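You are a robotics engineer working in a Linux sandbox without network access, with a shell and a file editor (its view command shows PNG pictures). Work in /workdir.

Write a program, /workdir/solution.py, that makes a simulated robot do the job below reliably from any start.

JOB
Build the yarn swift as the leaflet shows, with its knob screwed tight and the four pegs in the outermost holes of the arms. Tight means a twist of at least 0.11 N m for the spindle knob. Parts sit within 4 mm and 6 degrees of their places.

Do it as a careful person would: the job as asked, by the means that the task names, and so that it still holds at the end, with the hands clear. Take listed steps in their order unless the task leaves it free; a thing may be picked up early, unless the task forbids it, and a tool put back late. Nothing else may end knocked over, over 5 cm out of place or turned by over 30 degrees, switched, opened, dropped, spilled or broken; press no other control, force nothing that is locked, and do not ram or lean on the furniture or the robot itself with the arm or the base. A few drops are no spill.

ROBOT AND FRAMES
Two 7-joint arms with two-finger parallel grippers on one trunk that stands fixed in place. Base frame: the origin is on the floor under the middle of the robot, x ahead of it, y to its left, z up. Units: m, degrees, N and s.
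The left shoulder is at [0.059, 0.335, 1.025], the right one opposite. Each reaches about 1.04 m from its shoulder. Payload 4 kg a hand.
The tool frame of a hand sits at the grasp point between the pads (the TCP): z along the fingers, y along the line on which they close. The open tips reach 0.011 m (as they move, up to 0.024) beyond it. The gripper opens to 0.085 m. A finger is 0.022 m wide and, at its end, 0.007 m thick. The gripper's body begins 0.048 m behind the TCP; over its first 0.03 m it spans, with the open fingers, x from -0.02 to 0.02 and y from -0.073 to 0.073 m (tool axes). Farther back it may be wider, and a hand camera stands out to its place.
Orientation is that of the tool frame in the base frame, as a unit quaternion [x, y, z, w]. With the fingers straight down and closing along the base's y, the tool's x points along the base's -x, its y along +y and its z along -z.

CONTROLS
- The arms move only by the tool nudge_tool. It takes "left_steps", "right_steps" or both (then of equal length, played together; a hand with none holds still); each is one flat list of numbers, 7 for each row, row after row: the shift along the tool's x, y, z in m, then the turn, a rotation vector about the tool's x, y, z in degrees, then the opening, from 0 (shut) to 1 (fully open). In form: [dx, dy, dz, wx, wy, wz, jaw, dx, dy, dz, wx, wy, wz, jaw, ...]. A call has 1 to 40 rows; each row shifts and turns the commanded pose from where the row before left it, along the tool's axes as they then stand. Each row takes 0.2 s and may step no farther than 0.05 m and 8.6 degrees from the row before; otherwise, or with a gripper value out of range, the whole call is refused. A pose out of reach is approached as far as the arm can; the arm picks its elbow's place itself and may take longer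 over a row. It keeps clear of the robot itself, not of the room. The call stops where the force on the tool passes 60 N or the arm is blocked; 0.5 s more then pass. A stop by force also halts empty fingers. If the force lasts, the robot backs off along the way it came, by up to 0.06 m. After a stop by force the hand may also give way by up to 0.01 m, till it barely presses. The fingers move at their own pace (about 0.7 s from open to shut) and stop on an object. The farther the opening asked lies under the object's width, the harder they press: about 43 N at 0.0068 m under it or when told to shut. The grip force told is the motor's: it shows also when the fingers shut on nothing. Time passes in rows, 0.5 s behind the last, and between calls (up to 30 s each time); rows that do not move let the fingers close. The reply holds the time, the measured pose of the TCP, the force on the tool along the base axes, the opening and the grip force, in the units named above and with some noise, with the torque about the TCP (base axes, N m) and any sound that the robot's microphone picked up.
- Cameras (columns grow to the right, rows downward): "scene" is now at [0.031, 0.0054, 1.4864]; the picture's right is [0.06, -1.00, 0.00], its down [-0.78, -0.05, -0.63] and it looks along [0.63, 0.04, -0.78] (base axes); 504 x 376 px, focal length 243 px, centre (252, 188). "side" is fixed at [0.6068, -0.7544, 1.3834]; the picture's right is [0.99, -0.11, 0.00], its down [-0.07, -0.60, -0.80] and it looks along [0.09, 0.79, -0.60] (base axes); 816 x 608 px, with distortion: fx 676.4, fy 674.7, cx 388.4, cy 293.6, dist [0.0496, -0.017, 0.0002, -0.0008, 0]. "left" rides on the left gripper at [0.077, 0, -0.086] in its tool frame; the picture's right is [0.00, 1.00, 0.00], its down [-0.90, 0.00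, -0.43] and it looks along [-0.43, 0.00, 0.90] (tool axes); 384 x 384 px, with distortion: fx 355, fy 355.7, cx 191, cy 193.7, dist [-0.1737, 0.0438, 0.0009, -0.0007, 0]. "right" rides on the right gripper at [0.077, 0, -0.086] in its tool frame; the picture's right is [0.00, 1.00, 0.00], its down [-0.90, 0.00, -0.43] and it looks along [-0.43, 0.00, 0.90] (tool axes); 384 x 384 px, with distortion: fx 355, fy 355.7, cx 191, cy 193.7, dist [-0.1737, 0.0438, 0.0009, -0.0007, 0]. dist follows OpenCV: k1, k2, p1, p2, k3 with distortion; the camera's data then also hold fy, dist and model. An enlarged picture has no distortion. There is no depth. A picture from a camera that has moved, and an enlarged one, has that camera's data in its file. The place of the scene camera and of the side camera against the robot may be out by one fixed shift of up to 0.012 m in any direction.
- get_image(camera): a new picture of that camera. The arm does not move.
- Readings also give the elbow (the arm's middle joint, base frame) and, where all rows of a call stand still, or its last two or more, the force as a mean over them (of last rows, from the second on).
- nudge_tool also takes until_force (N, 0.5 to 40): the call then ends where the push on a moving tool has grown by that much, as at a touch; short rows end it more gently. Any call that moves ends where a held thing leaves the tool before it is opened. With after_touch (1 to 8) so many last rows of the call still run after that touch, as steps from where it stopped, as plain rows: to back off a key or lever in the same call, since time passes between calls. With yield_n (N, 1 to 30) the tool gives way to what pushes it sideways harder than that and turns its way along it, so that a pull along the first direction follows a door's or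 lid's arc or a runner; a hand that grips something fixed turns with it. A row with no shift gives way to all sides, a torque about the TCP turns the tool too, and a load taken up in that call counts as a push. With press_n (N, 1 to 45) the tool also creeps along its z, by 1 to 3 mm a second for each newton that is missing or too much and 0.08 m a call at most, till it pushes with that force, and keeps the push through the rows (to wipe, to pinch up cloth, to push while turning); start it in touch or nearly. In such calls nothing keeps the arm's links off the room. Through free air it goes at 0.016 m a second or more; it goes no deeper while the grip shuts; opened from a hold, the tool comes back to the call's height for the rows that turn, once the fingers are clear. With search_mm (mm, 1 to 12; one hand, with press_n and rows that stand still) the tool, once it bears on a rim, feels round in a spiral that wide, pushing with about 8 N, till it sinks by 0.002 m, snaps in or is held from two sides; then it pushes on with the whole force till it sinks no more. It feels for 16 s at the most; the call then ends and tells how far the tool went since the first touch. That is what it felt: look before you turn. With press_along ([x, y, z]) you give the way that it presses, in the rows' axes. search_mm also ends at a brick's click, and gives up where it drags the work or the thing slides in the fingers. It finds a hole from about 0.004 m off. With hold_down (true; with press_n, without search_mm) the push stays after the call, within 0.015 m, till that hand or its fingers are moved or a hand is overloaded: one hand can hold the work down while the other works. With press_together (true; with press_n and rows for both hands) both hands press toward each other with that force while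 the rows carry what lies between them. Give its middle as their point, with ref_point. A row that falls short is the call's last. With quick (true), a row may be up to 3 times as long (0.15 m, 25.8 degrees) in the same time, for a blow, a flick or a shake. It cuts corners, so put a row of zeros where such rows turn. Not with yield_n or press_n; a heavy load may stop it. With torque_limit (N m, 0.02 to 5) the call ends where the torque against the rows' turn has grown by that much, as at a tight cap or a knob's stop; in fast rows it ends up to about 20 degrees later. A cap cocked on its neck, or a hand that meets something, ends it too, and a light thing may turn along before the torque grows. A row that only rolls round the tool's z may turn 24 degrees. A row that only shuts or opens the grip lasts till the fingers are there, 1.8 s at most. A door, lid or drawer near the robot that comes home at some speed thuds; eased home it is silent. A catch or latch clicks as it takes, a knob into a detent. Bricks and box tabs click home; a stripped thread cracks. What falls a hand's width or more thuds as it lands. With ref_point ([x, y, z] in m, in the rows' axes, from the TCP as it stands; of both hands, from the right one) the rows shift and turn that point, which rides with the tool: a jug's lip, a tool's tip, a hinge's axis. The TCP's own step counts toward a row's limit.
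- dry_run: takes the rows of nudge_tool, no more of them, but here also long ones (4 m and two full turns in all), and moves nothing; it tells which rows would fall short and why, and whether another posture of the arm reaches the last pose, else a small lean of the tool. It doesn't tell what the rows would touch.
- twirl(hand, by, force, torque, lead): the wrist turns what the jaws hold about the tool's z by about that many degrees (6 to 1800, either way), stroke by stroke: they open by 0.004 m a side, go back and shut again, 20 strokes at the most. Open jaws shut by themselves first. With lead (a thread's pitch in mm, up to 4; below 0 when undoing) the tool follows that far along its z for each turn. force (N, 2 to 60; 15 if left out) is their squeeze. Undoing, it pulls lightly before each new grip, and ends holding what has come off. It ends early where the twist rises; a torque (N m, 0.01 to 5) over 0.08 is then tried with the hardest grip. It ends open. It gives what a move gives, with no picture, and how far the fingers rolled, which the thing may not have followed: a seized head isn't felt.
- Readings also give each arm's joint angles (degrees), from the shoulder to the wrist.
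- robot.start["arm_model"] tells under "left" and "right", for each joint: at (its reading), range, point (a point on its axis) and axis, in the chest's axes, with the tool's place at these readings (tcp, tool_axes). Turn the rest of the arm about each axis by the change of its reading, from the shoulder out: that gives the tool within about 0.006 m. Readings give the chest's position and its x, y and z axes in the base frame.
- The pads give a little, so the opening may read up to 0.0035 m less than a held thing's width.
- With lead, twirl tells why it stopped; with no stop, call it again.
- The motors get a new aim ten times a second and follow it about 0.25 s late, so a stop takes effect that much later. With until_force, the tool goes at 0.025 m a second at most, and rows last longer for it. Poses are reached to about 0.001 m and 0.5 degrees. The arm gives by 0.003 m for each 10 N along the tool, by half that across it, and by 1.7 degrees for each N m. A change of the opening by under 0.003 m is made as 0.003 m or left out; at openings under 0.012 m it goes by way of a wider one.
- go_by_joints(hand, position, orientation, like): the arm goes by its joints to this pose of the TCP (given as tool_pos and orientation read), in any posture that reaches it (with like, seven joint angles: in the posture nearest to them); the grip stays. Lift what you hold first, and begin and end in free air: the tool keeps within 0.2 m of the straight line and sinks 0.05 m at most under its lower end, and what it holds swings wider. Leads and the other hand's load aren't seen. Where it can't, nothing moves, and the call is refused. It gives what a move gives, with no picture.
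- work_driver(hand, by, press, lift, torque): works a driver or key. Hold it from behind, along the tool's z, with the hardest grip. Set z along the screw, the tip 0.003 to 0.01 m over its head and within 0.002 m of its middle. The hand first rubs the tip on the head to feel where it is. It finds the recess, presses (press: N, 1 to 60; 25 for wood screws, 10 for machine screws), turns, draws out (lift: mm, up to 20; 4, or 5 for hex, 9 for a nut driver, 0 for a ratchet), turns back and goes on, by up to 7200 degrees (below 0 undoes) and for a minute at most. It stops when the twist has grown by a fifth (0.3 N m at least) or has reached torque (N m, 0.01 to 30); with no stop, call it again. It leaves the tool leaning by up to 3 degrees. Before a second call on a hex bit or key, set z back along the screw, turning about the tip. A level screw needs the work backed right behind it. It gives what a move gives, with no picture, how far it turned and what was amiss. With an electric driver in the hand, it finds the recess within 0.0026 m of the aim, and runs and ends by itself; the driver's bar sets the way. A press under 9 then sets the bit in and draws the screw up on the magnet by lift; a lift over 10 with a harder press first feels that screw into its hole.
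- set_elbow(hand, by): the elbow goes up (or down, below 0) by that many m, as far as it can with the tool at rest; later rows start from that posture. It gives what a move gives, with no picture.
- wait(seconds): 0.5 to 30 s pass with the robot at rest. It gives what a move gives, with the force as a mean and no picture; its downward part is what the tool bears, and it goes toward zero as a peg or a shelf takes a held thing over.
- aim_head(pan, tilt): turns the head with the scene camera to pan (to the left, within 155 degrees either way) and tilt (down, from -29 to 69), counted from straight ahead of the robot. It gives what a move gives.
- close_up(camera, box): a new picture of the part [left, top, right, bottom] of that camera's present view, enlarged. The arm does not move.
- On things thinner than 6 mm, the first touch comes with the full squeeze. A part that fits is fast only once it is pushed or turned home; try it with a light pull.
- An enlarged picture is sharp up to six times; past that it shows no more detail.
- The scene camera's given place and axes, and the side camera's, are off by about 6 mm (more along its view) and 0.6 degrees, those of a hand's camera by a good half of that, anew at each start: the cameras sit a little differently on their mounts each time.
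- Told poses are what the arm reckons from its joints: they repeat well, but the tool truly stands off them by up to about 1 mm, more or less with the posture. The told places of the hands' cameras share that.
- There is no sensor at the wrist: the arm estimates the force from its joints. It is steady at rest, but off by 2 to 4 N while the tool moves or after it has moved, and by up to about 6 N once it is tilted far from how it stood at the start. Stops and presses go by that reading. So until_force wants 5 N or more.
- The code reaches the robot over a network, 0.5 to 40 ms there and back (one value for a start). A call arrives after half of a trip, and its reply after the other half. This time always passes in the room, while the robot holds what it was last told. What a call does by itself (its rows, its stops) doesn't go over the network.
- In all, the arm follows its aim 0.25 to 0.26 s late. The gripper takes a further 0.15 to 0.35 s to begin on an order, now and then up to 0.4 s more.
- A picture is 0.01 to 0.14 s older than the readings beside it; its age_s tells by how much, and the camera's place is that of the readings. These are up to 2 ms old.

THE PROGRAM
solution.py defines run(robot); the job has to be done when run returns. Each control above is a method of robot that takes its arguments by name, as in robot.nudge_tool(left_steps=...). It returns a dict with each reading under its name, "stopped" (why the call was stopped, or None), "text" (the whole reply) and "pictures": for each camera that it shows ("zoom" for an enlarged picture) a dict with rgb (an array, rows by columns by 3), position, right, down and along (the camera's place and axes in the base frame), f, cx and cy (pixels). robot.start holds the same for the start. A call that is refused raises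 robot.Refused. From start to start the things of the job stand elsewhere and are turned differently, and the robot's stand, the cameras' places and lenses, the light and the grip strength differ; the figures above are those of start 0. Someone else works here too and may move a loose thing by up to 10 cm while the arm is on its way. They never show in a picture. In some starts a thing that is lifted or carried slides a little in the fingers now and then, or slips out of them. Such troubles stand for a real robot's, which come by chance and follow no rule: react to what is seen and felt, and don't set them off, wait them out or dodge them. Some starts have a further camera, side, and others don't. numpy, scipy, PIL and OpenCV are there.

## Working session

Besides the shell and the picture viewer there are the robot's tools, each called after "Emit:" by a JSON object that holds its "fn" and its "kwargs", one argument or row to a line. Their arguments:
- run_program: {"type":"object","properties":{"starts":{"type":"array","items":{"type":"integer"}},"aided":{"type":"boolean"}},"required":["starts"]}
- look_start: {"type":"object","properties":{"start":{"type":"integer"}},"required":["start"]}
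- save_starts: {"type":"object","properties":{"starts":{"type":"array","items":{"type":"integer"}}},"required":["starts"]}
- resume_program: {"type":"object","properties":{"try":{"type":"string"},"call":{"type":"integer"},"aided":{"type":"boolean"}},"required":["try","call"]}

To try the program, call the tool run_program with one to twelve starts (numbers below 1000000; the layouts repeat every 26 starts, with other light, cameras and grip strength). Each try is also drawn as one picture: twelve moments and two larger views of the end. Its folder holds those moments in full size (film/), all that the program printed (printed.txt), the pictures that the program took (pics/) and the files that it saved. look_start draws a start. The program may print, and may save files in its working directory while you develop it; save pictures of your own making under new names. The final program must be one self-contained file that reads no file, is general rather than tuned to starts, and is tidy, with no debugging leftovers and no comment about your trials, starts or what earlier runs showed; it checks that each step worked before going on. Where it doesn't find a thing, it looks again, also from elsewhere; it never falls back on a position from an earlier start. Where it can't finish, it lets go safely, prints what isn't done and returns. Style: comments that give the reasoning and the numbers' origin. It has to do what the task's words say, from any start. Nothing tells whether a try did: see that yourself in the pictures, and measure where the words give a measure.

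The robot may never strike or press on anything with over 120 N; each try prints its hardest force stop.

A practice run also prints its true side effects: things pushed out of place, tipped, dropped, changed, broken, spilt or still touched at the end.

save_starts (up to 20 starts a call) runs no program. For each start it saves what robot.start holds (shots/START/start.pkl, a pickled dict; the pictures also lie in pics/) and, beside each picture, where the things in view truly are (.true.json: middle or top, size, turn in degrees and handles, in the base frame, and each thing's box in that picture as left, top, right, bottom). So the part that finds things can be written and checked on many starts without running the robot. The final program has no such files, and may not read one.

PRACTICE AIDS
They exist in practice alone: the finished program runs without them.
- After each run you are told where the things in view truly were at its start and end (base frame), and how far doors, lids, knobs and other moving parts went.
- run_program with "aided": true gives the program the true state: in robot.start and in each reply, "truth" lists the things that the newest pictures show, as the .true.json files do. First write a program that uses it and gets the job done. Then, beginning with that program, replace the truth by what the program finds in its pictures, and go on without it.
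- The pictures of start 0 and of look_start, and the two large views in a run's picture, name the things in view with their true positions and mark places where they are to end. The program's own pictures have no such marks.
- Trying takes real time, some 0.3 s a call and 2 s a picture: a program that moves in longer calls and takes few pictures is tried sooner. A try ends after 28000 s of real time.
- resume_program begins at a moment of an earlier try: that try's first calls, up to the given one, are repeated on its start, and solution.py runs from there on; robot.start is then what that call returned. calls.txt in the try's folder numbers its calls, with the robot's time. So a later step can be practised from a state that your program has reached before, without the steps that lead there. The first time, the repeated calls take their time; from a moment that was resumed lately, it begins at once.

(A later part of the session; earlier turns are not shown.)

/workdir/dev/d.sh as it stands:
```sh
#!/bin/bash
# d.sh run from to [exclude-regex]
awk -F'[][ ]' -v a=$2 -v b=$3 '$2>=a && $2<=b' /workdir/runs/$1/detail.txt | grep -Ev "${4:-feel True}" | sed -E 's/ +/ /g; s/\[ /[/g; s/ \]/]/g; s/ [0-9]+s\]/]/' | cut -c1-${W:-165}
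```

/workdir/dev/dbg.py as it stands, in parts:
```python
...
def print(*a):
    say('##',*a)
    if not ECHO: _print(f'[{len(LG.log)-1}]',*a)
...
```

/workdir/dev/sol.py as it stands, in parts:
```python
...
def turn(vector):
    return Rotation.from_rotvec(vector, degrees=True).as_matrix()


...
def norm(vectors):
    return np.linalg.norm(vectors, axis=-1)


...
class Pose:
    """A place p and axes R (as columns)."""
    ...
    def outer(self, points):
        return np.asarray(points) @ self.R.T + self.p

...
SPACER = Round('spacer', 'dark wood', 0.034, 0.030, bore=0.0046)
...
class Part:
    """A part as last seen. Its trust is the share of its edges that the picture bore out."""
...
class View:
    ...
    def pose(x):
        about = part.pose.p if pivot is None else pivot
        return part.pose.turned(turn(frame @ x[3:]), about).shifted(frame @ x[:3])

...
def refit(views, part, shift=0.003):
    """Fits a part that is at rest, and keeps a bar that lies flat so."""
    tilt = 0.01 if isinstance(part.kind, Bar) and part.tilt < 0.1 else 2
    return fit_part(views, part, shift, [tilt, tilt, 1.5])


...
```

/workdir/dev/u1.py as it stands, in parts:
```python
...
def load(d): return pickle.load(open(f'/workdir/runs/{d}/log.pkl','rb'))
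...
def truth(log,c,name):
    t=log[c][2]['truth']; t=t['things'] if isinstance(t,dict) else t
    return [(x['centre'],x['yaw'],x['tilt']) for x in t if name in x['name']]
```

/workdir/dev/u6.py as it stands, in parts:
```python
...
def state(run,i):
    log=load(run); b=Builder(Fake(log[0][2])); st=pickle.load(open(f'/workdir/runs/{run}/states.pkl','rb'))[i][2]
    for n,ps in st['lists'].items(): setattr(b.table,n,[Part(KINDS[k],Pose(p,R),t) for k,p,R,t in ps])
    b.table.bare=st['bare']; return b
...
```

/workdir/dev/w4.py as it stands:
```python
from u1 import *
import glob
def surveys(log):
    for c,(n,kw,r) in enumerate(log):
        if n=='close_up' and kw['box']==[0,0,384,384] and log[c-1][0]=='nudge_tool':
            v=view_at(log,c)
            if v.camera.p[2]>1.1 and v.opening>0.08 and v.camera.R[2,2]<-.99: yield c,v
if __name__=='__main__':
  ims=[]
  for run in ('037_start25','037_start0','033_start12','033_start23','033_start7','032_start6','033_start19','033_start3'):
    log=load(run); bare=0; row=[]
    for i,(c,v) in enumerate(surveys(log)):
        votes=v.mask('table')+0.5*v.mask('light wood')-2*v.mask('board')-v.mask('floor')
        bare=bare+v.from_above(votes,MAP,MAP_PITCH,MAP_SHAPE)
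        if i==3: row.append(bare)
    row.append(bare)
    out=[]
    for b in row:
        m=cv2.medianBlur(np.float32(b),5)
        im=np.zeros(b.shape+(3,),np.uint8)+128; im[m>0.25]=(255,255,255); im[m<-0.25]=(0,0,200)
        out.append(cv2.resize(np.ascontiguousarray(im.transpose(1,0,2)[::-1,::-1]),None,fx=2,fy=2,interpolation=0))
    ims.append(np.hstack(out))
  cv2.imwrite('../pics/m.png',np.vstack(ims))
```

View /workdir/pics/m1.png

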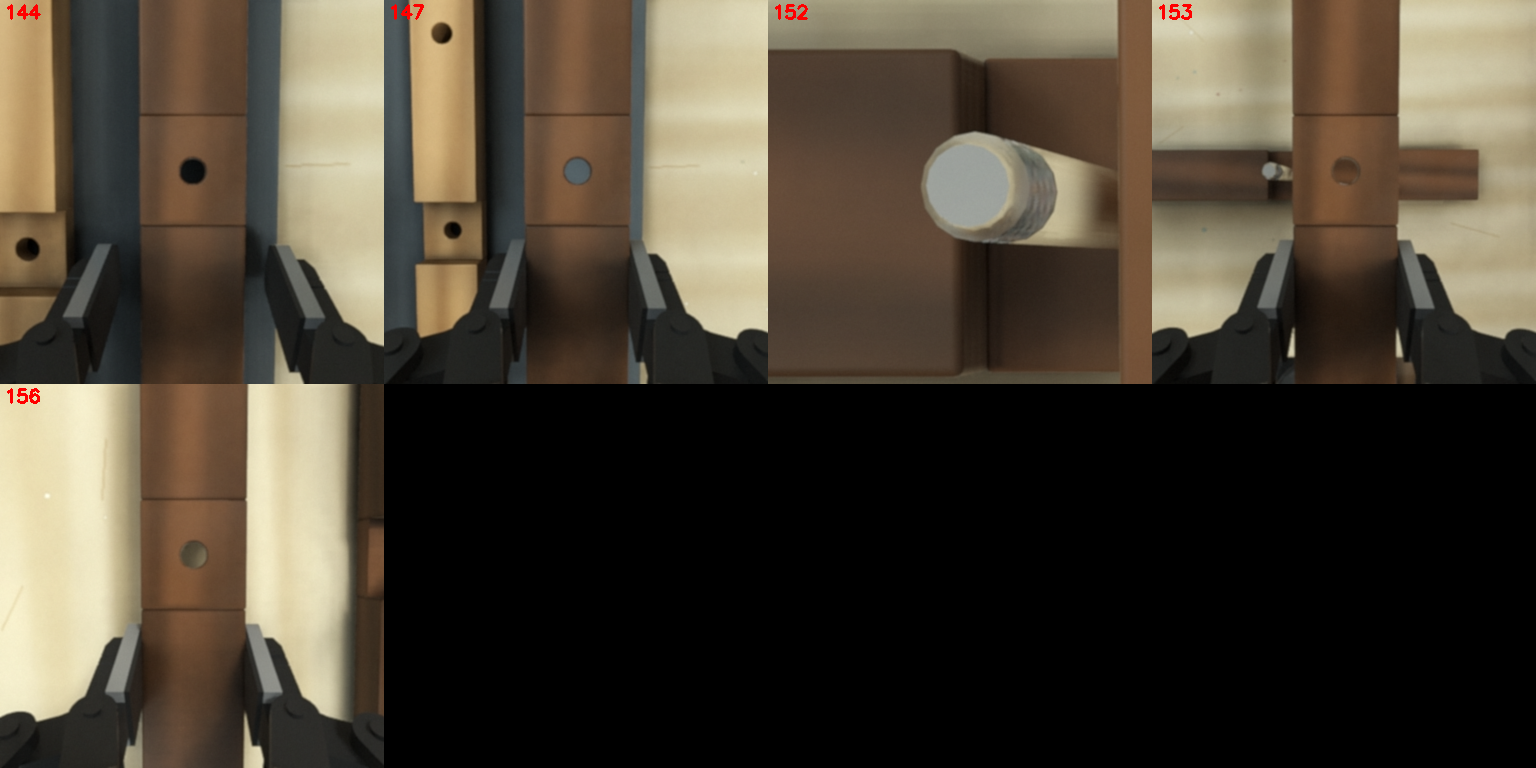

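View /workdir/pics/m2.png

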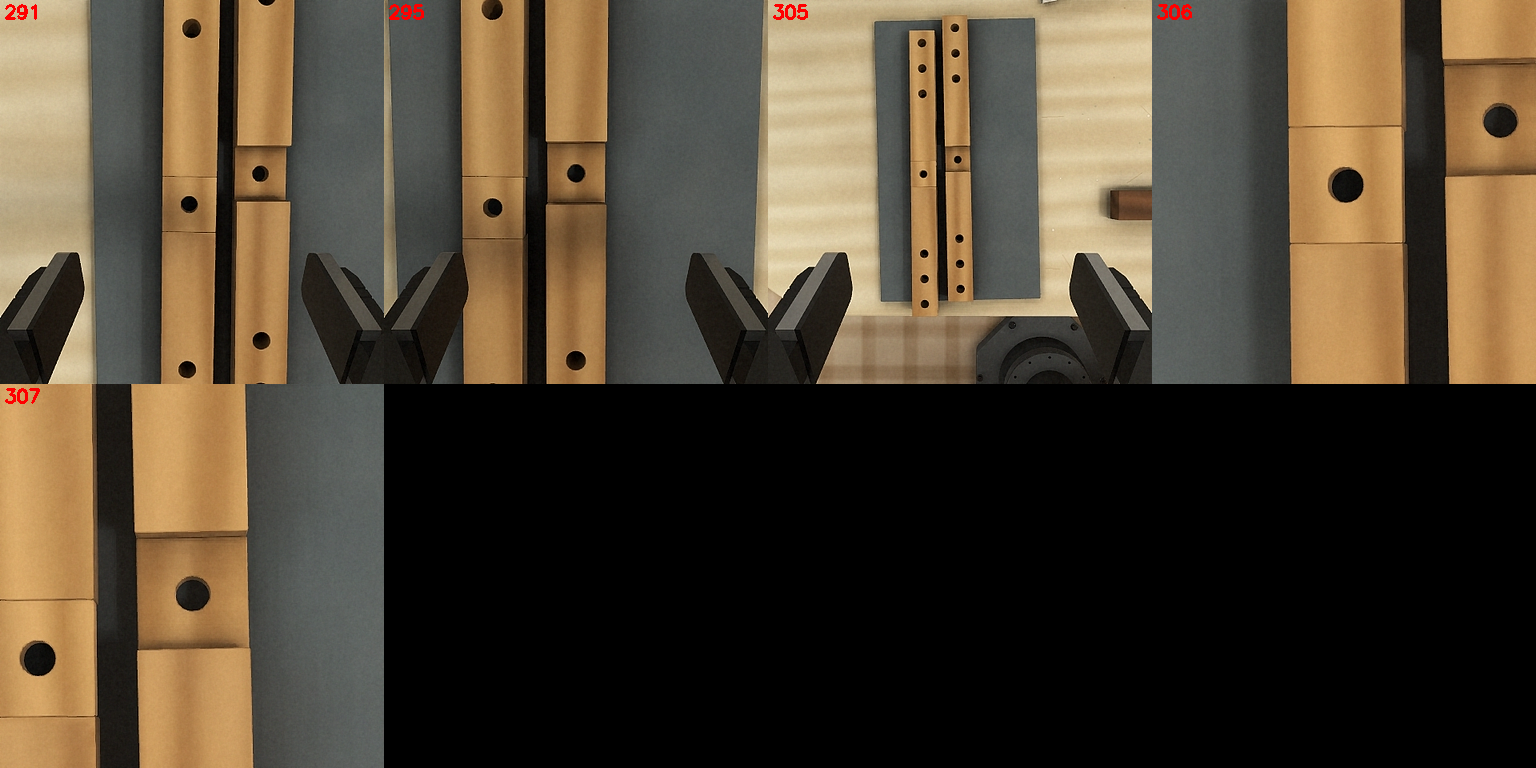

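```bash
cd /workdir && dev/d.sh 038_start1 250 400 | cut -c1-170 | head -50; echo; dev/d.sh 038_start13 594 680 | cut -c1-170|head -30; echo; dev/d.sh 038_start2 319 440 | cut -c1-170 | head -40
```

```text
[250] stock arm695,292 armv697,357 spa544,-167/90 was801,-338 was741,-337 kno540,-331 peg794,-258 peg738,-259 peg681,-259 peg623,-258
[250] ## fetch spacer [544.5 -167.3 757.4] tilt 90.0 q 0.84 | err [-0.5 0.7 0.4] tilt 90 yaw -121
[251] plan spacer [544.5 -167.3 757.4] tilt 90.0 q 0.84 | err [-0.5 0.7 0.4] tilt 90 ('right', 59, 50, np.float64(0.054), '->', -75, -40)
[260] plan spacer [545. -168.1 757.5] tilt 90.0 q 0.86 | err [-0. -0.1 0.5] tilt 90 ('right', 58, 50, np.float64(0.054), '->', -75, -40)
[267] hold spacer [544.8 -168.7 797.6] tilt 89.9 q 0.85 | err [-0.2 -0.7 0.6] tilt 90 in hand [-0.26 0.01 17.86]
[274] hold spacer [619.9 -71. 871.8] tilt 0.1 q 0.85 | err [-0.1 -0. 0.8] tilt 180 in hand [-0.27 -0.02 17.88]
[277] hold spacer [663.1 -59. 871.2] tilt 0.1 q 0.85 | err [0.1 0. 0.2] tilt 180 in hand [-0.27 -0.01 17.88]
[277] target tip [640.8 -33.7 837.7] tilt 0.0 q 0.51 | err [6.8 -1.7 -0.3] tilt 0
[280] stop: stopped in row 6 (right hand): the force on the tool changed by as muc
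[280] feel False [0.4 -0.2 7.3] F [2.8, -2.2, -0.1]
[281] hold spacer [641.4 -34. 853.8] tilt 0.1 q 0.84 | err [0.4 0. 0.8] tilt 180 in hand [-0.28 -0.02 17.87]
[285] stop: stopped in row 5 (right hand): the force on the tool changed by as muc
[285] feel False [-0.6 -0.1 7.4] F [3.7, -2.9, 0.5]
[286] hold spacer [638.4 -33.9 853.8] tilt 0.1 q 0.86 | err [-0.6 0.1 0.8] tilt 180 in hand [-0.28 -0.02 17.85]
[290] stop: stopped in row 6 (right hand): the force on the tool changed by as muc
[290] feel False [0.8 0.1 7.2] F [2.6, -1.2, -1.7]
[291] hold spacer [641.9 -34.6 853.7] tilt 0.4 q 0.84 | err [-0.1 -0.6 0.7] tilt 180 in hand [-0.28 -0.02 17.85]
[295] stop: stopped in row 6 (right hand): the force on the tool changed by as muc
[295] feel False [-0.8 -0.4 7.8] F [3.8, -2.5, -0.7]
[296] hold spacer [640.2 -32.2 854.2] tilt 0.4 q 0.82 | err [0.2 -0.2 1.2] tilt 179 in hand [-0.29 -0.01 17.85]
[300] stop: stopped in row 5 (right hand): the force on the tool changed by as muc
[300] feel False [0.2 0.5 8.4] F [2.0, -4.4, 0.8]
[301] hold spacer [642.2 -33.2 853.9] tilt 0.3 q 0.84 | err [0.2 -0.2 0.9] tilt 180 in hand [-0.29 -0.01 17.82]
[305] stop: stopped in row 5 (right hand): the force on the tool changed by as muc
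[305] feel False [0.1 -0.6 8.2] F [3.6, -0.2, 1.1]
[306] hold spacer [639.1 -35.3 853.7] tilt 0.3 q 0.85 | err [0.1 -0.3 0.7] tilt 180 in hand [-0.3 -0.02 17.82]
[310] stop: stopped in row 5 (right hand): the force on the tool changed by as muc
[310] feel False [0.1 0.3 7.3] F [3.2, -1.0, -0.5]
[311] hold spacer [639.2 -31.5 853.7] tilt 0.3 q 0.86 | err [0.2 -0.5 0.7] tilt 179 in hand [-0.3 -0.01 17.81]
[315] stop: stopped in row 5 (right hand): the force on the tool changed by as muc
[315] feel False [-0.1 -0.6 8.] F [3.6, -1.5, 0.0]
[316] hold spacer [641.9 -35.4 853.6] tilt 0.3 q 0.85 | err [-0.1 -0.4 0.6] tilt 180 in hand [-0.29 -0.01 17.79]
[320] stop: stopped in row 5 (right hand): the force on the tool changed by as muc
[320] feel False [0. 0.1 7.4] F [3.1, -3.4, -0.7]
[321] hold spacer [642.1 -31.7 853.9] tilt 0.4 q 0.83 | err [0.1 -0.7 0.9] tilt 180 in hand [-0.29 -0.01 17.78]
[325] stop: stopped in row 5 (right hand): the force on the tool changed by as muc
[325] feel False [-0.2 -0.1 8.4] F [2.1, -3.0, 0.1]
[326] hold spacer [637.8 -33.9 854.] tilt 0.2 q 0.81 | err [-0.2 0.1 1.] tilt 180 in hand [-0.31 -0.01 17.75]
[330] stop: stopped in row 5 (right hand): the force on the tool changed by as muc
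[330] feel False [0.6 0.3 8.2] F [3.7, -2.0, 0.5]
[331] hold spacer [641.6 -36.5 853.8] tilt 0.2 q 0.82 | err [0.6 -0.5 0.8] tilt 180 in hand [-0.34 -0.02 17.76]
[335] stop: stopped in row 6 (right hand): the force on the tool changed by as muc
[335] feel False [0. -0.3 7.2] F [3.9, -2.4, -0.7]
[336] hold spacer [641.1 -31.1 853.7] tilt 0.6 q 0.85 | err [0.1 -0.1 0.7] tilt 179 in hand [-0.38 -0.03 17.74]
[340] stop: stopped in row 5 (right hand): the force on the tool changed by as muc
[340] feel False [0.1 0.3 8.2] F [3.4, -3.2, 0.0]
[341] hold spacer [643.3 -33.4 853.9] tilt 0.2 q 0.85 | err [0.3 -0.4 0.9] tilt 180 in hand [-0.38 -0.03 17.71]
[342] ## spacer: it does not go over the spindle
[347] hold spacer [564.8 -109.6 784.5] tilt 0.1 q 0.84 | err [0.8 -0.6 0.5] tilt 180 in hand [-0.4 -0.04 17.73]
[351] put down spacer [565. -109.4 755.5] tilt 0.0 q 1.00 | err [1. -0.4 -28.5] tilt 180

[594] stock kno693,-461/90 peg729,-301 peg670,-302 peg787,-302 peg613,-304
[594] ## fetch knob [693.4 -460.7 755.] tilt 90.0 q 1.00 | err [-0.6 0.3 0.] tilt 90 yaw 160
[595] plan knob [693.4 -460.7 755.] tilt 90.0 q 1.00 | err [-0.6 0.3 0.] tilt 90 ('right', -20, 50, np.float64(0.05), '->', -75, -40)
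[604] plan knob [694.1 -460.6 754.6] tilt 90.0 q 0.84 | err [0.1 0.4 -0.4] tilt 90 ('right', -20, 50, np.float64(0.05), '->', -75, -40)
[611] hold knob [694. -460.7 795.3] tilt 89.6 q 1.00 | err [0. 0.3 0.3] tilt 90 in hand [1.68 -0.01 21.18]
[618] hold knob [622.4 -70.2 867.1] tilt 0.1 q 0.93 | err [0.4 -0.2 0.1] tilt 0 in hand [1.74 -0.01 21.1]
[621] hold knob [665. -59.3 866.7] tilt 0.1 q 0.97 | err [0. -0.3 0.7] tilt 0 in hand [1.75 -0.01 21.09]
[621] ## knob: the swift is no longer where it was
[624] hold knob [655.1 -450. 780.5] tilt 0.2 q 0.96 | err [0.1 0. 0.5] tilt 0 in hand [1.77 -0.01 21.06]
[628] put down knob [654.8 -449.9 751.2] tilt 0.0 q 1.00 | err [-0.2 0.1 -28.8] tilt 0
[635] stock kno655,-450 peg729,-301 peg670,-302 peg787,-302 peg613,-304
[638] swift spindle foot [635.5 -31.1 752.] tilt 0.0 q 1.00 yaw 90.1 | err [-0.5 -0.1 -0.] tilt 0 yaw -90.0 arm [635.5 -31.1 809.] tilt 0.0 q 1.00 yaw 135.1 | err [-
[643] inspect knob [635.9 -31.5 831.4] tilt 10.5 q 0.00 | err [-19.1 418.5 80.4] tilt 0
[643] == confirm knob False
[648] stock kno655,-450(0.40) peg671,-302 peg730,-302 peg613,-302 peg787,-303
[656] stock kno655,-450(0.40) peg671,-302 peg730,-302 peg613,-302 peg787,-303
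[659] stock kno655,-450(0.40) peg671,-302 peg730,-302 peg613,-302 peg787,-303
[665] stock kno655,-450(0.40) peg671,-302 peg730,-302 peg613,-302 peg787,-303
[671] stock kno654,-451 peg787,-305 peg671,-305 peg729,-305 peg613,-305
[678] stock kno654,-450 peg672,-303 peg729,-303 peg613,-303 peg787,-303
[679] plan knob [654.2 -449.8 749.4] tilt 0.0 q 1.00 | err [-0.8 0.2 -1.6] tilt 0 ('right', 0, 22, np.float64(0.05), '->', 0, 22)

[319] ## washer: it slipped out of the fingers
[325] stock arm704,249 armv704,316 was693,-249 was792,-384 kno669,-388 peg727,-306 peg669,-307 peg610,-308 peg784,-305
[328] swift spindle foot [632.2 -28.4 752.] tilt 0.0 q 1.00 yaw 90.2 | err [-1.8 -0.4 -0.] tilt 0 yaw 90.0
[337] inspect washer [632.3 -29.7 805.] tilt 2.1 q 0.00 | err [-63.7 219.3 62.] tilt 0
[337] == confirm washer False
[342] stock arm704,249 armv704,316 was693,-250 was792,-385 kno669,-388 peg727,-306 peg669,-307 peg609,-307 peg784,-305
[343] plan washer [693.4 -249.5 744.3] tilt 0.0 q 0.99 | err [-2.6 -0.5 1.3] tilt 0 ('right', -60, 30, np.float64(0.052), '->', 0, 30)
[352] plan washer [695. -249.4 743.8] tilt 0.0 q 0.75 | err [-1. -0.4 0.8] tilt 0 ('right', -60, 30, np.float64(0.052), '->', 0, 30)
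[359] hold washer [695.1 -249.7 783.5] tilt 0.7 q 0.90 | err [-0.9 0.3 0.5] tilt 0 in hand [-7.29 0.07 23.]
[366] hold washer [597.5 -49.9 859.] tilt 0.4 q 0.94 | err [-1.5 -0.9 1.] tilt 1 in hand [-7.13 0.05 22.88]
[369] hold washer [597. -5.7 858.8] tilt 0.6 q 0.88 | err [-1. -0.7 0.8] tilt 1 in hand [-7.13 0.06 22.89]
[369] target tip [633.1 -28.2 838.] tilt 0.2 q 0.92 | err [-0.9 -0.2 -0.] tilt 0
[373] hold washer [632.7 -28.2 833.9] tilt 0.1 q 0.82 | err [-1.3 -0.2 0.9] tilt 1 in hand [-7.07 0.06 22.8]
[375] hold washer [633. -28. 800.6] tilt 0.2 q 0.74 | err [-1. -1. 0.6] tilt 1 in hand [-7.08 0.05 22.8]
[382] inspect washer [632.8 -28.1 796.6] tilt 10.0 q 0.67 | err [-2.2 -1.1 -0.4] tilt 0
[382] == confirm washer False
[382] ## washer: it is not on its seat
[386] stock arm704,249 armv704,316 was792,-385 was632,-28/9 kno669,-388 peg727,-306 peg669,-307 peg609,-307 peg784,-305
[389] swift spindle foot [632.3 -28.8 752.] tilt 0.0 q 1.00 yaw 90.2 | err [-1.7 -0.8 -0.] tilt 0 yaw 90.0
[396] inspect washer [632.8 -27.6 798.2] tilt 1.3 q 0.75 | err [-2.2 -0.6 1.2] tilt 0
[396] == confirm washer True
[396] >>>> step 5 arm resume at 394
[404] stock arm704,250 armv704,316 was792,-385 kno669,-388 peg727,-306 peg669,-307 peg609,-307 peg784,-305
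[405] plan arm [703.6 249.7 754.5] tilt 0.0 q 0.92 yaw -0.1 | err [-1.4 -0.3 -0.5] tilt 0 yaw 0.0 ('left', 0, 22, np.float64(0.05), '->', -45, 22)
[414] plan arm [704.5 249.3 755.9] tilt 0.0 q 0.93 yaw -0.1 | err [-0.5 -0.7 0.9] tilt 0 yaw 0.0 ('left', 0, 22, np.float64(0.05), '->', -45, 22)
[421] hold arm [704.5 249. 794.9] tilt 0.8 q 0.88 yaw -0.1 | err [-0.5 -1. -0.1] tilt 0 yaw 0.0 in hand [28.8 0.09 34.2]
[427] hold arm [607. -53.2 864.3] tilt 0.8 q 0.92 yaw -44.8 | err [-1. -0.2 -0.7] tilt 1 yaw -45.0 in hand [28.71 0.06 34.69]
[430] hold arm [658.3 -2.2 864.3] tilt 0.8 q 0.90 yaw -44.8 | err [-0.7 -1.2 -0.7] tilt 1 yaw -45.0 in hand [28.7 0.08 34.68]
[430] target tip [633.5 -28.1 838.5] tilt 0.5 q 0.92 | err [-0.5 -0.1 0.5] tilt 0
[434] hold arm [633. -28.1 839.9] tilt 0.3 q 0.94 yaw -44.8 | err [-1. -1.1 -0.1] tilt 0 yaw -45.0 in hand [28.76 0.08 34.57]
[436] hold arm [633.4 -28.4 810.] tilt 3.2 q 0.72 yaw -44.5 | err [-0.6 -1.4 0.] tilt 0 yaw -45.0 in hand [29.13 0.2 34.68]
```

```bash
cd /workdir && for k in "cross foot" "arm" "spacer" "washer" "knob" "peg" "spindle foot"; do echo -n "$k: "; cat runs/03[2378]_*/detail.txt | grep "hold $k" | sed -E 's/.* q ([0-9.]+).*/\1/' | sort -n | awk '{a[NR]=$1} END{printf "n=%d min %s p2 %s p10 %s med %s\n",NR,a[1],a[int(NR*.02)+1],a[int(NR*.1)+1],a[int(NR/2)]}'; done; cat runs/03[2378]_*/printed.txt | grep -E "^\[" | sed -E 's/^\[[0-9]+\] //' | grep -vE "fetch|DROPPED|LAID|sound" | sort | uniq -c | sort -rn; cat dev/v3.py | head -30
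```

```text
cross foot: n=162 min 0.60 p2 0.61 p10 0.65 med 0.74
arm: n=278 min 0.69 p2 0.74 p10 0.79 med 0.87
spacer: n=161 min 0.69 p2 0.73 p10 0.78 med 0.88
washer: n=258 min 0.63 p2 0.68 p10 0.74 med 0.85
knob: n=131 min 0.76 p2 0.82 p10 0.92 med 0.98
peg: n=310 min 0.61 p2 0.75 p10 0.87 med 0.97
spindle foot: n=60 min 0.71 p2 0.72 p10 0.82 med 0.90
     27 peg: the right hand fell short of its aim
     19 knob: it is nowhere to be seen
     18 The swift is built.
     15 washer: the fingers had no room to grip it
     14 cross foot: it is no longer where it was
     12 cross foot: it is nowhere to be seen
     11 spacer: the fingers had no room to grip it
     11 spacer: it is nowhere to be seen
     11 arm: the fingers had no room to grip it
      7 washer: it slipped out of the fingers
      7 peg: the left hand fell short of its aim
      7 peg: the fingers had no room to grip it
      7 peg: it slipped out of the fingers
      6 spacer: it slipped out of the fingers
      5 peg: it is not on its seat
      5 knob: the fingers had no room to grip it
      4 knob: it slipped out of the fingers
      3 spacer: it is no longer where it was
      3 Gave up at: end of test. Not built in: 4 x peg.
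      2 washer: it is nowhere to be seen
      2 peg: the swift is no longer where it was
      2 knob: laid
      2 cross foot: it does not lie in the fingers as it should
      2 arm: it slipped out of the fingers
      2 Gave up at: spacer. Not built in: 2 x arm, 1 x spacer, 2 x washer, 1 x knob, 4 x peg.
      2 Gave up at: knob. Not built in: 1 x knob, 4 x peg.
      2 Gave up at: cross foot. Not built in: 1 x cross foot, 2 x arm, 1 x spacer, 2 x washer, 1 x knob, 4 x peg.
      1 washer: it is not on its seat
      1 spindle foot: it slipped out of the fingers
      1 spacer: laid
      1 spacer: it does not go over the spindle
      1 peg: it is nowhere to be seen
      1 peg: it does not lie in the fingers as it should
      1 peg: it does not go into its hole
      1 peg: it cannot be brought to its place
      1 knob: the swift is no longer where it was
      1 knob: it is not on its seat
      1 knob: it is no longer where it was
      1 cross foot: the fingers have no room to slide the swift
      1 arm: the fingers met something on their way down
      1 arm: it is no longer where it was
      1 Gave up at: washer. Not built in: 1 x washer, 1 x knob, 4 x peg.
      1 Gave up at: peg. Not built in: 3 x peg.
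      1 Gave up at: arm. Not built in: 2 x arm, 1 x washer, 1 x knob, 4 x peg.
from u1 import *
import re
def mounts(d): return [Pose(CAMERA.p+np.array(re.findall(r'-?[\d.]+',l.split('True')[1]),float)/1000,CAMERA.R) for l in open(f'/workdir/runs/{d}/detail.txt') if 'mount True' in l]
if __name__=='__main__':
  for d in ['032_start6','032_start14','032_start13']:
    log=load(d); j=np.array([[r['left_joint angles'][4],r['right_joint angles'][4]] for n,k,r in log[15:780] if 'left_joint angles' in r]); print(d,j.min(0),j.max(0))
  d='032_start13'; log=load(d); m=mounts(d)[1]
  for c,seat in((733,(.764,-.115)),(748,(.758,-.125)),(811,(.719,-.160)),(1059,(.722,-.158))):
    cs=[k for k in range(c-8,c+1) if log[k][0]=='close_up'][-3:]; *views,whole=[view_at(log,k,m) for k in cs]
    part=Part(PEG,Pose([*seat,.855])); base=part.pose.outer(-PEG.half[2]*Z); stuck=[]
    for way in spokes(8):
        askew = Part(part.kind, part.pose.turned(turn(16 * way), base).shifted(0.005 * Z))
        stuck.append(fit_part(views + [whole], askew, [0.003, 0.003, 0.004], 5, pivot=base))
    b=max(stuck,key=lambda p:p.trust); print(c,b.pose.p*1000,b.tilt,b.trust,[t for t in truth(log,c,'yarn peg') if t[2]>5])
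```

```bash
cd /workdir && dev/d.sh 038_start4 166 245 | cut -c1-200; python3 dev/show.py 038_start4 166:215
```

```text
[166] ## spacer: it slipped out of the fingers
[172] stock arm692,304 armv692,369 was734,-335 was794,-335 kno537,-286 peg671,-254 peg729,-255 peg613,-254 peg785,-255
[175] swift spindle foot [634.9 -27.9 752.] tilt 0.0 q 1.00 yaw 90.2 | err [-1.1 0.1 -0.] tilt 0 yaw 90.0
[182] inspect spacer [635.5 -26.2 777.8] tilt 0.7 q 0.25 | err [-6.5 35.8 -1.2] tilt 0
[182] == confirm spacer False
[190] stock armv692,369 arm693,303 was734,-335 was794,-335 kno537,-286 peg671,-254 peg729,-255 peg613,-254 peg785,-255
[194] stock arm693,304 armv692,369 was734,-335 was794,-335 kno537,-286 peg671,-254 peg729,-255 peg613,-254 peg785,-255
[203] stock arm693,304 armv692,369 was792,-333 was733,-333 kno537,-286 peg785,-255 peg728,-256 peg671,-257 peg613,-258
[208] stock arm693,304 armv692,369 was733,-335 was793,-335 kno536,-285 peg728,-254 peg671,-254 peg785,-255 peg613,-254
[213] stock arm693,304 armv692,369 was793,-335 was733,-335 kno537,-283 peg728,-254 peg671,-254 peg785,-255 peg613,-254
[218] stock arm693,304 armv692,369 was793,-335 was733,-335 kno537,-286 peg614,-255 peg730,-256 peg672,-256 peg785,-255
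[223] stock arm693,304 armv692,369 was793,-335 was733,-335 kno537,-286 peg614,-255 peg730,-256 peg672,-256 peg785,-255
[233] stock armv692,369 arm693,303 was793,-335 was733,-335 kno537,-286 peg614,-255 peg730,-256 peg672,-256 peg785,-255
[239] stock armv692,369 arm693,303 was793,-335 was733,-335 kno537,-286 peg614,-255 peg730,-256 peg672,-256 peg785,-255
[239] ## spacer: it is nowhere to be seen
```

View /workdir/pics/m.png

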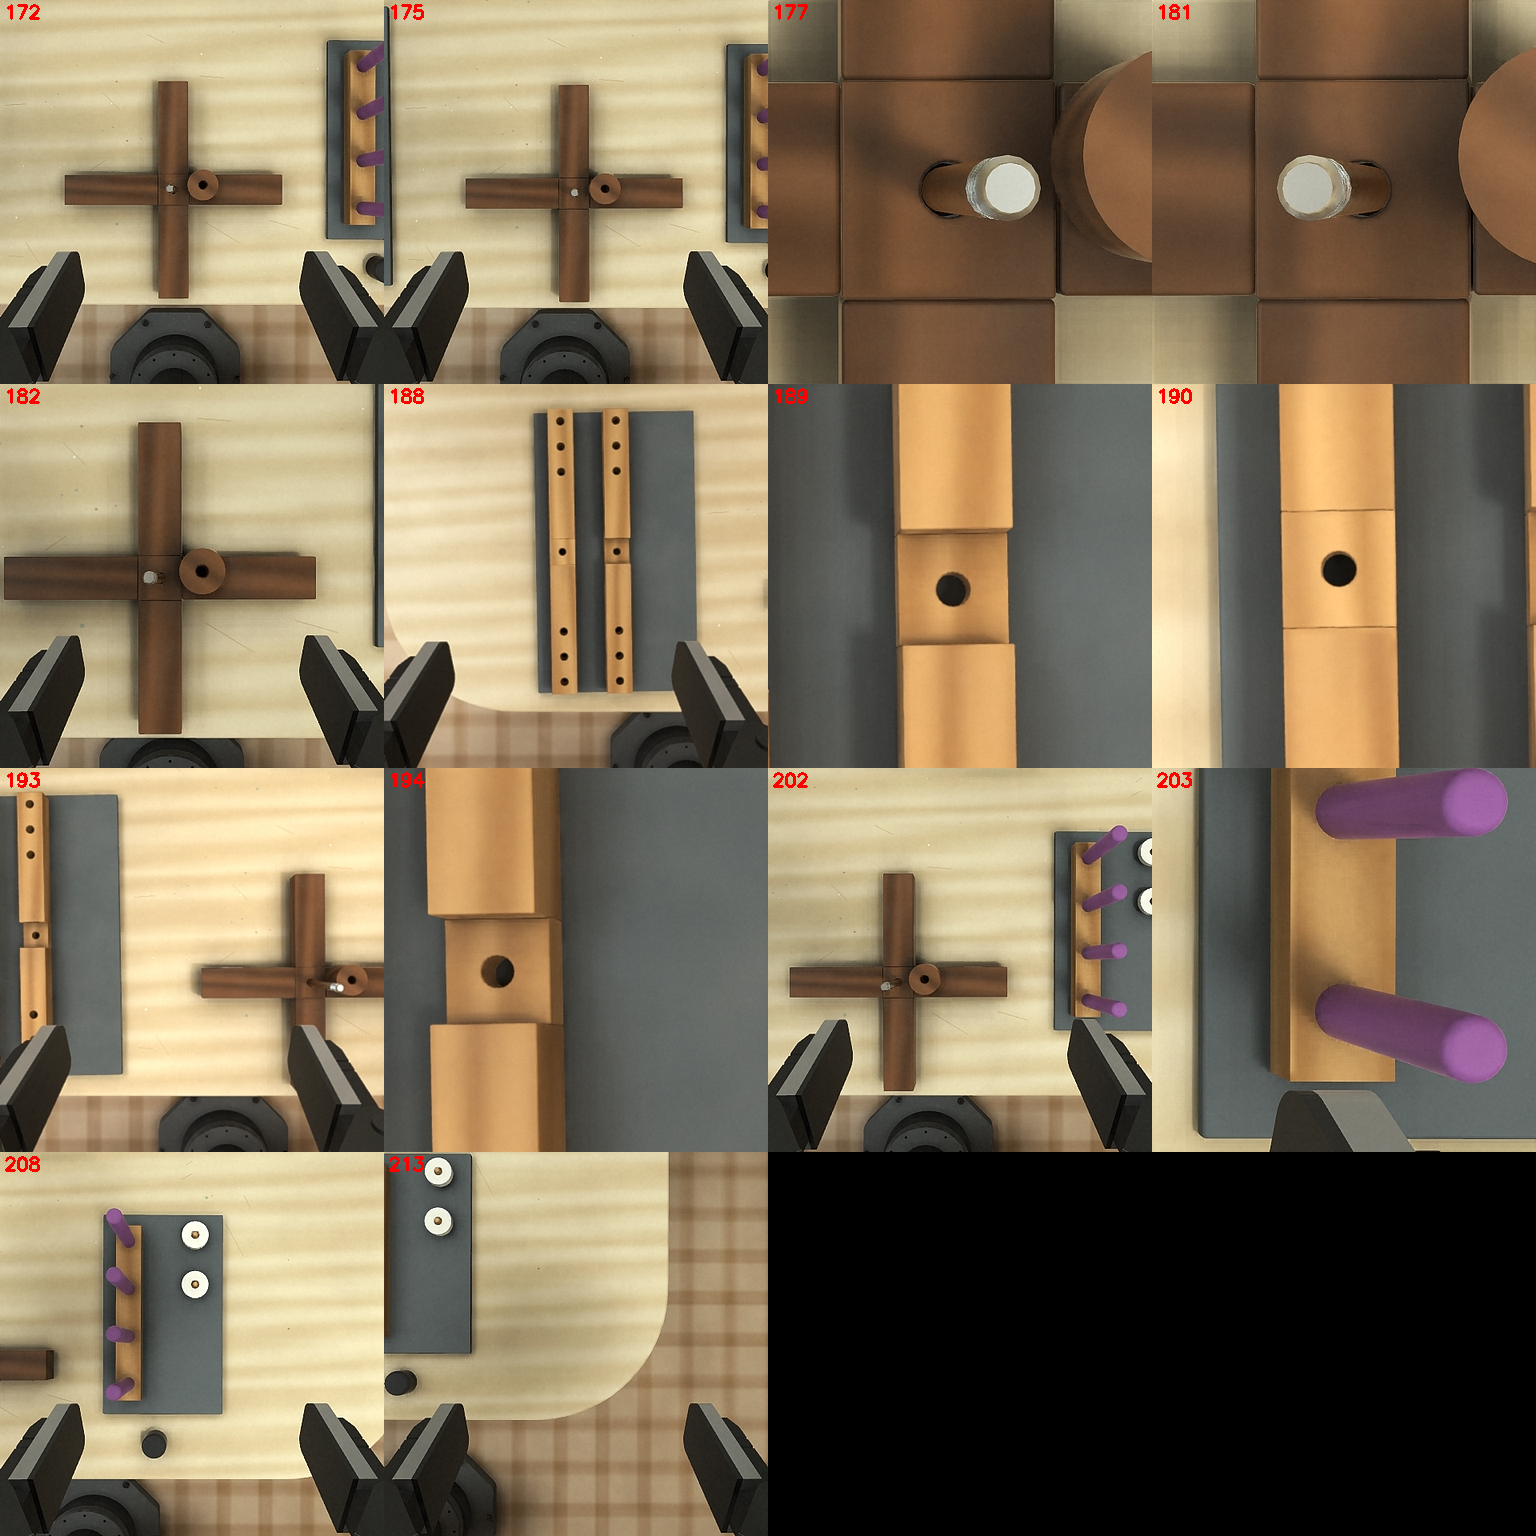

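```bash
cd /workdir/dev && cat > w7.py <<'EOF'
from u6 import *
from w4 import surveys
import glob
for run in ['038_start4','038_start0','038_start1','038_start2','038_start13','037_start2','037_start9']:
    log=load(run); sts=pickle.load(open(f'/workdir/runs/{run}/states.pkl','rb')); T=state(run,3).table; n=0
    end=sts[4][1] if len(sts)>4 else 9999
    for c,v in surveys(log):
        if sts[3][1]<c<end and norm((v.camera.p-T.built[0].pose.p)[:2])<.15 and n<3:
            n+=1; t=time.process_time(); res=[]
            for R,h in((np.eye(3),.027),(turn(90*X),.029)):
                fs=[refit([v],Part(SPACER,Pose(f.pose.outer(x*X)+h*Z,turn(f.yaw*Z)@R)),.004) for f in T.feet for x in np.arange(-.12,.121,.01)]
                f=max(fs,key=lambda f:f.trust); res.append(((f.pose.p*1000).round(),round(f.trust,2)))
            print(run,c,res,truth(log,c,'spacer'),'%.0fs'%(time.process_time()-t))
EOF
python3 w7.py
```

```text
038_start4 172 [(array([639., -63., 777.]), np.float64(1.0)), (array([631.,   7., 780.]), np.float64(0.87))] [([0.642, -0.062, 0.779], 55.0, 0)] 3s
038_start4 175 [(array([639., -63., 777.]), np.float64(0.96)), (array([633., -29., 797.]), np.float64(0.95))] [([0.642, -0.062, 0.779], 55.0, 0)] 3s
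038_start4 202 [(array([638., -62., 777.]), np.float64(0.93)), (array([740., -35., 781.]), np.float64(0.84))] [([0.642, -0.062, 0.779], 55.0, 0)] 3s
038_start0 170 [(array([634., -29., 785.]), np.float64(0.67)), (array([633., -30., 798.]), np.float64(0.91))] [([0.55, -0.065, 0.755], 55.0, 180)] 3s
038_start0 173 [(array([636., -27., 778.]), np.float64(0.6)), (array([635., -27., 795.]), np.float64(0.77))] [([0.55, -0.065, 0.755], 55.0, 180)] 3s
038_start0 183 [(array([632., -30., 782.]), np.float64(0.69)), (array([630., -31., 791.]), np.float64(0.96))] [([0.55, -0.065, 0.755], 55.0, 180)] 3s
038_start1 205 [(array([633., -39., 777.]), np.float64(0.67)), (array([630., -41., 793.]), np.float64(0.84))] [([0.545, -0.168, 0.757], -32.0, 90)] 3s
038_start1 208 [(array([636., -31., 778.]), np.float64(0.59)), (array([636., -66., 781.]), np.float64(0.94))] [([0.545, -0.168, 0.757], -32.0, 90)] 3s
038_start1 237 [(array([637., -35., 783.]), np.float64(0.6)), (array([744., -37., 780.]), np.float64(0.84))] [([0.545, -0.168, 0.757], -32.0, 90)] 3s
038_start2 172 [(array([627., -35., 778.]), np.float64(0.53)), (array([ 627., -140.,  781.]), np.float64(0.8))] [([0.597, -0.21, 0.757], 30.0, 90)] 3s
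038_start2 175 [(array([632., -29., 779.]), np.float64(0.6)), (array([739., -30., 778.]), np.float64(0.82))] [([0.597, -0.21, 0.757], 30.0, 90)] 3s
038_start2 205 [(array([632., -32., 781.]), np.float64(0.57)), (array([634., -32., 784.]), np.float64(0.82))] [([0.597, -0.21, 0.757], 30.0, 90)] 3s
038_start13 154 [(array([637., -34., 784.]), np.float64(0.55)), (array([527., -32., 781.]), np.float64(0.83))] [([0.521, -0.285, 0.755], 58.0, 0)] 3s
038_start13 172 [(array([638., -33., 781.]), np.float64(0.62)), (array([638., -70., 779.]), np.float64(0.8))] [([0.521, -0.285, 0.755], 58.0, 0)] 3s
038_start13 175 [(array([637., -35., 779.]), np.float64(0.56)), (array([638., -69., 784.]), np.float64(0.77))] [([0.521, -0.285, 0.755], 58.0, 0)] 3s
037_start2 213 [(array([633., -30., 779.]), np.float64(0.56)), (array([630.,   6., 781.]), np.float64(0.83))] [([0.774, -0.081, 0.757], 55.0, 90)] 3s
037_start2 244 [(array([632., -33., 778.]), np.float64(0.56)), (array([641., -68., 778.]), np.float64(0.82))] [([0.774, -0.081, 0.757], 55.0, 90)] 3s
037_start2 256 [(array([638.,  76., 776.]), np.float64(0.71)), (array([743., -34., 779.]), np.float64(0.91))] [([0.774, -0.081, 0.757], 55.0, 90)] 3s
```

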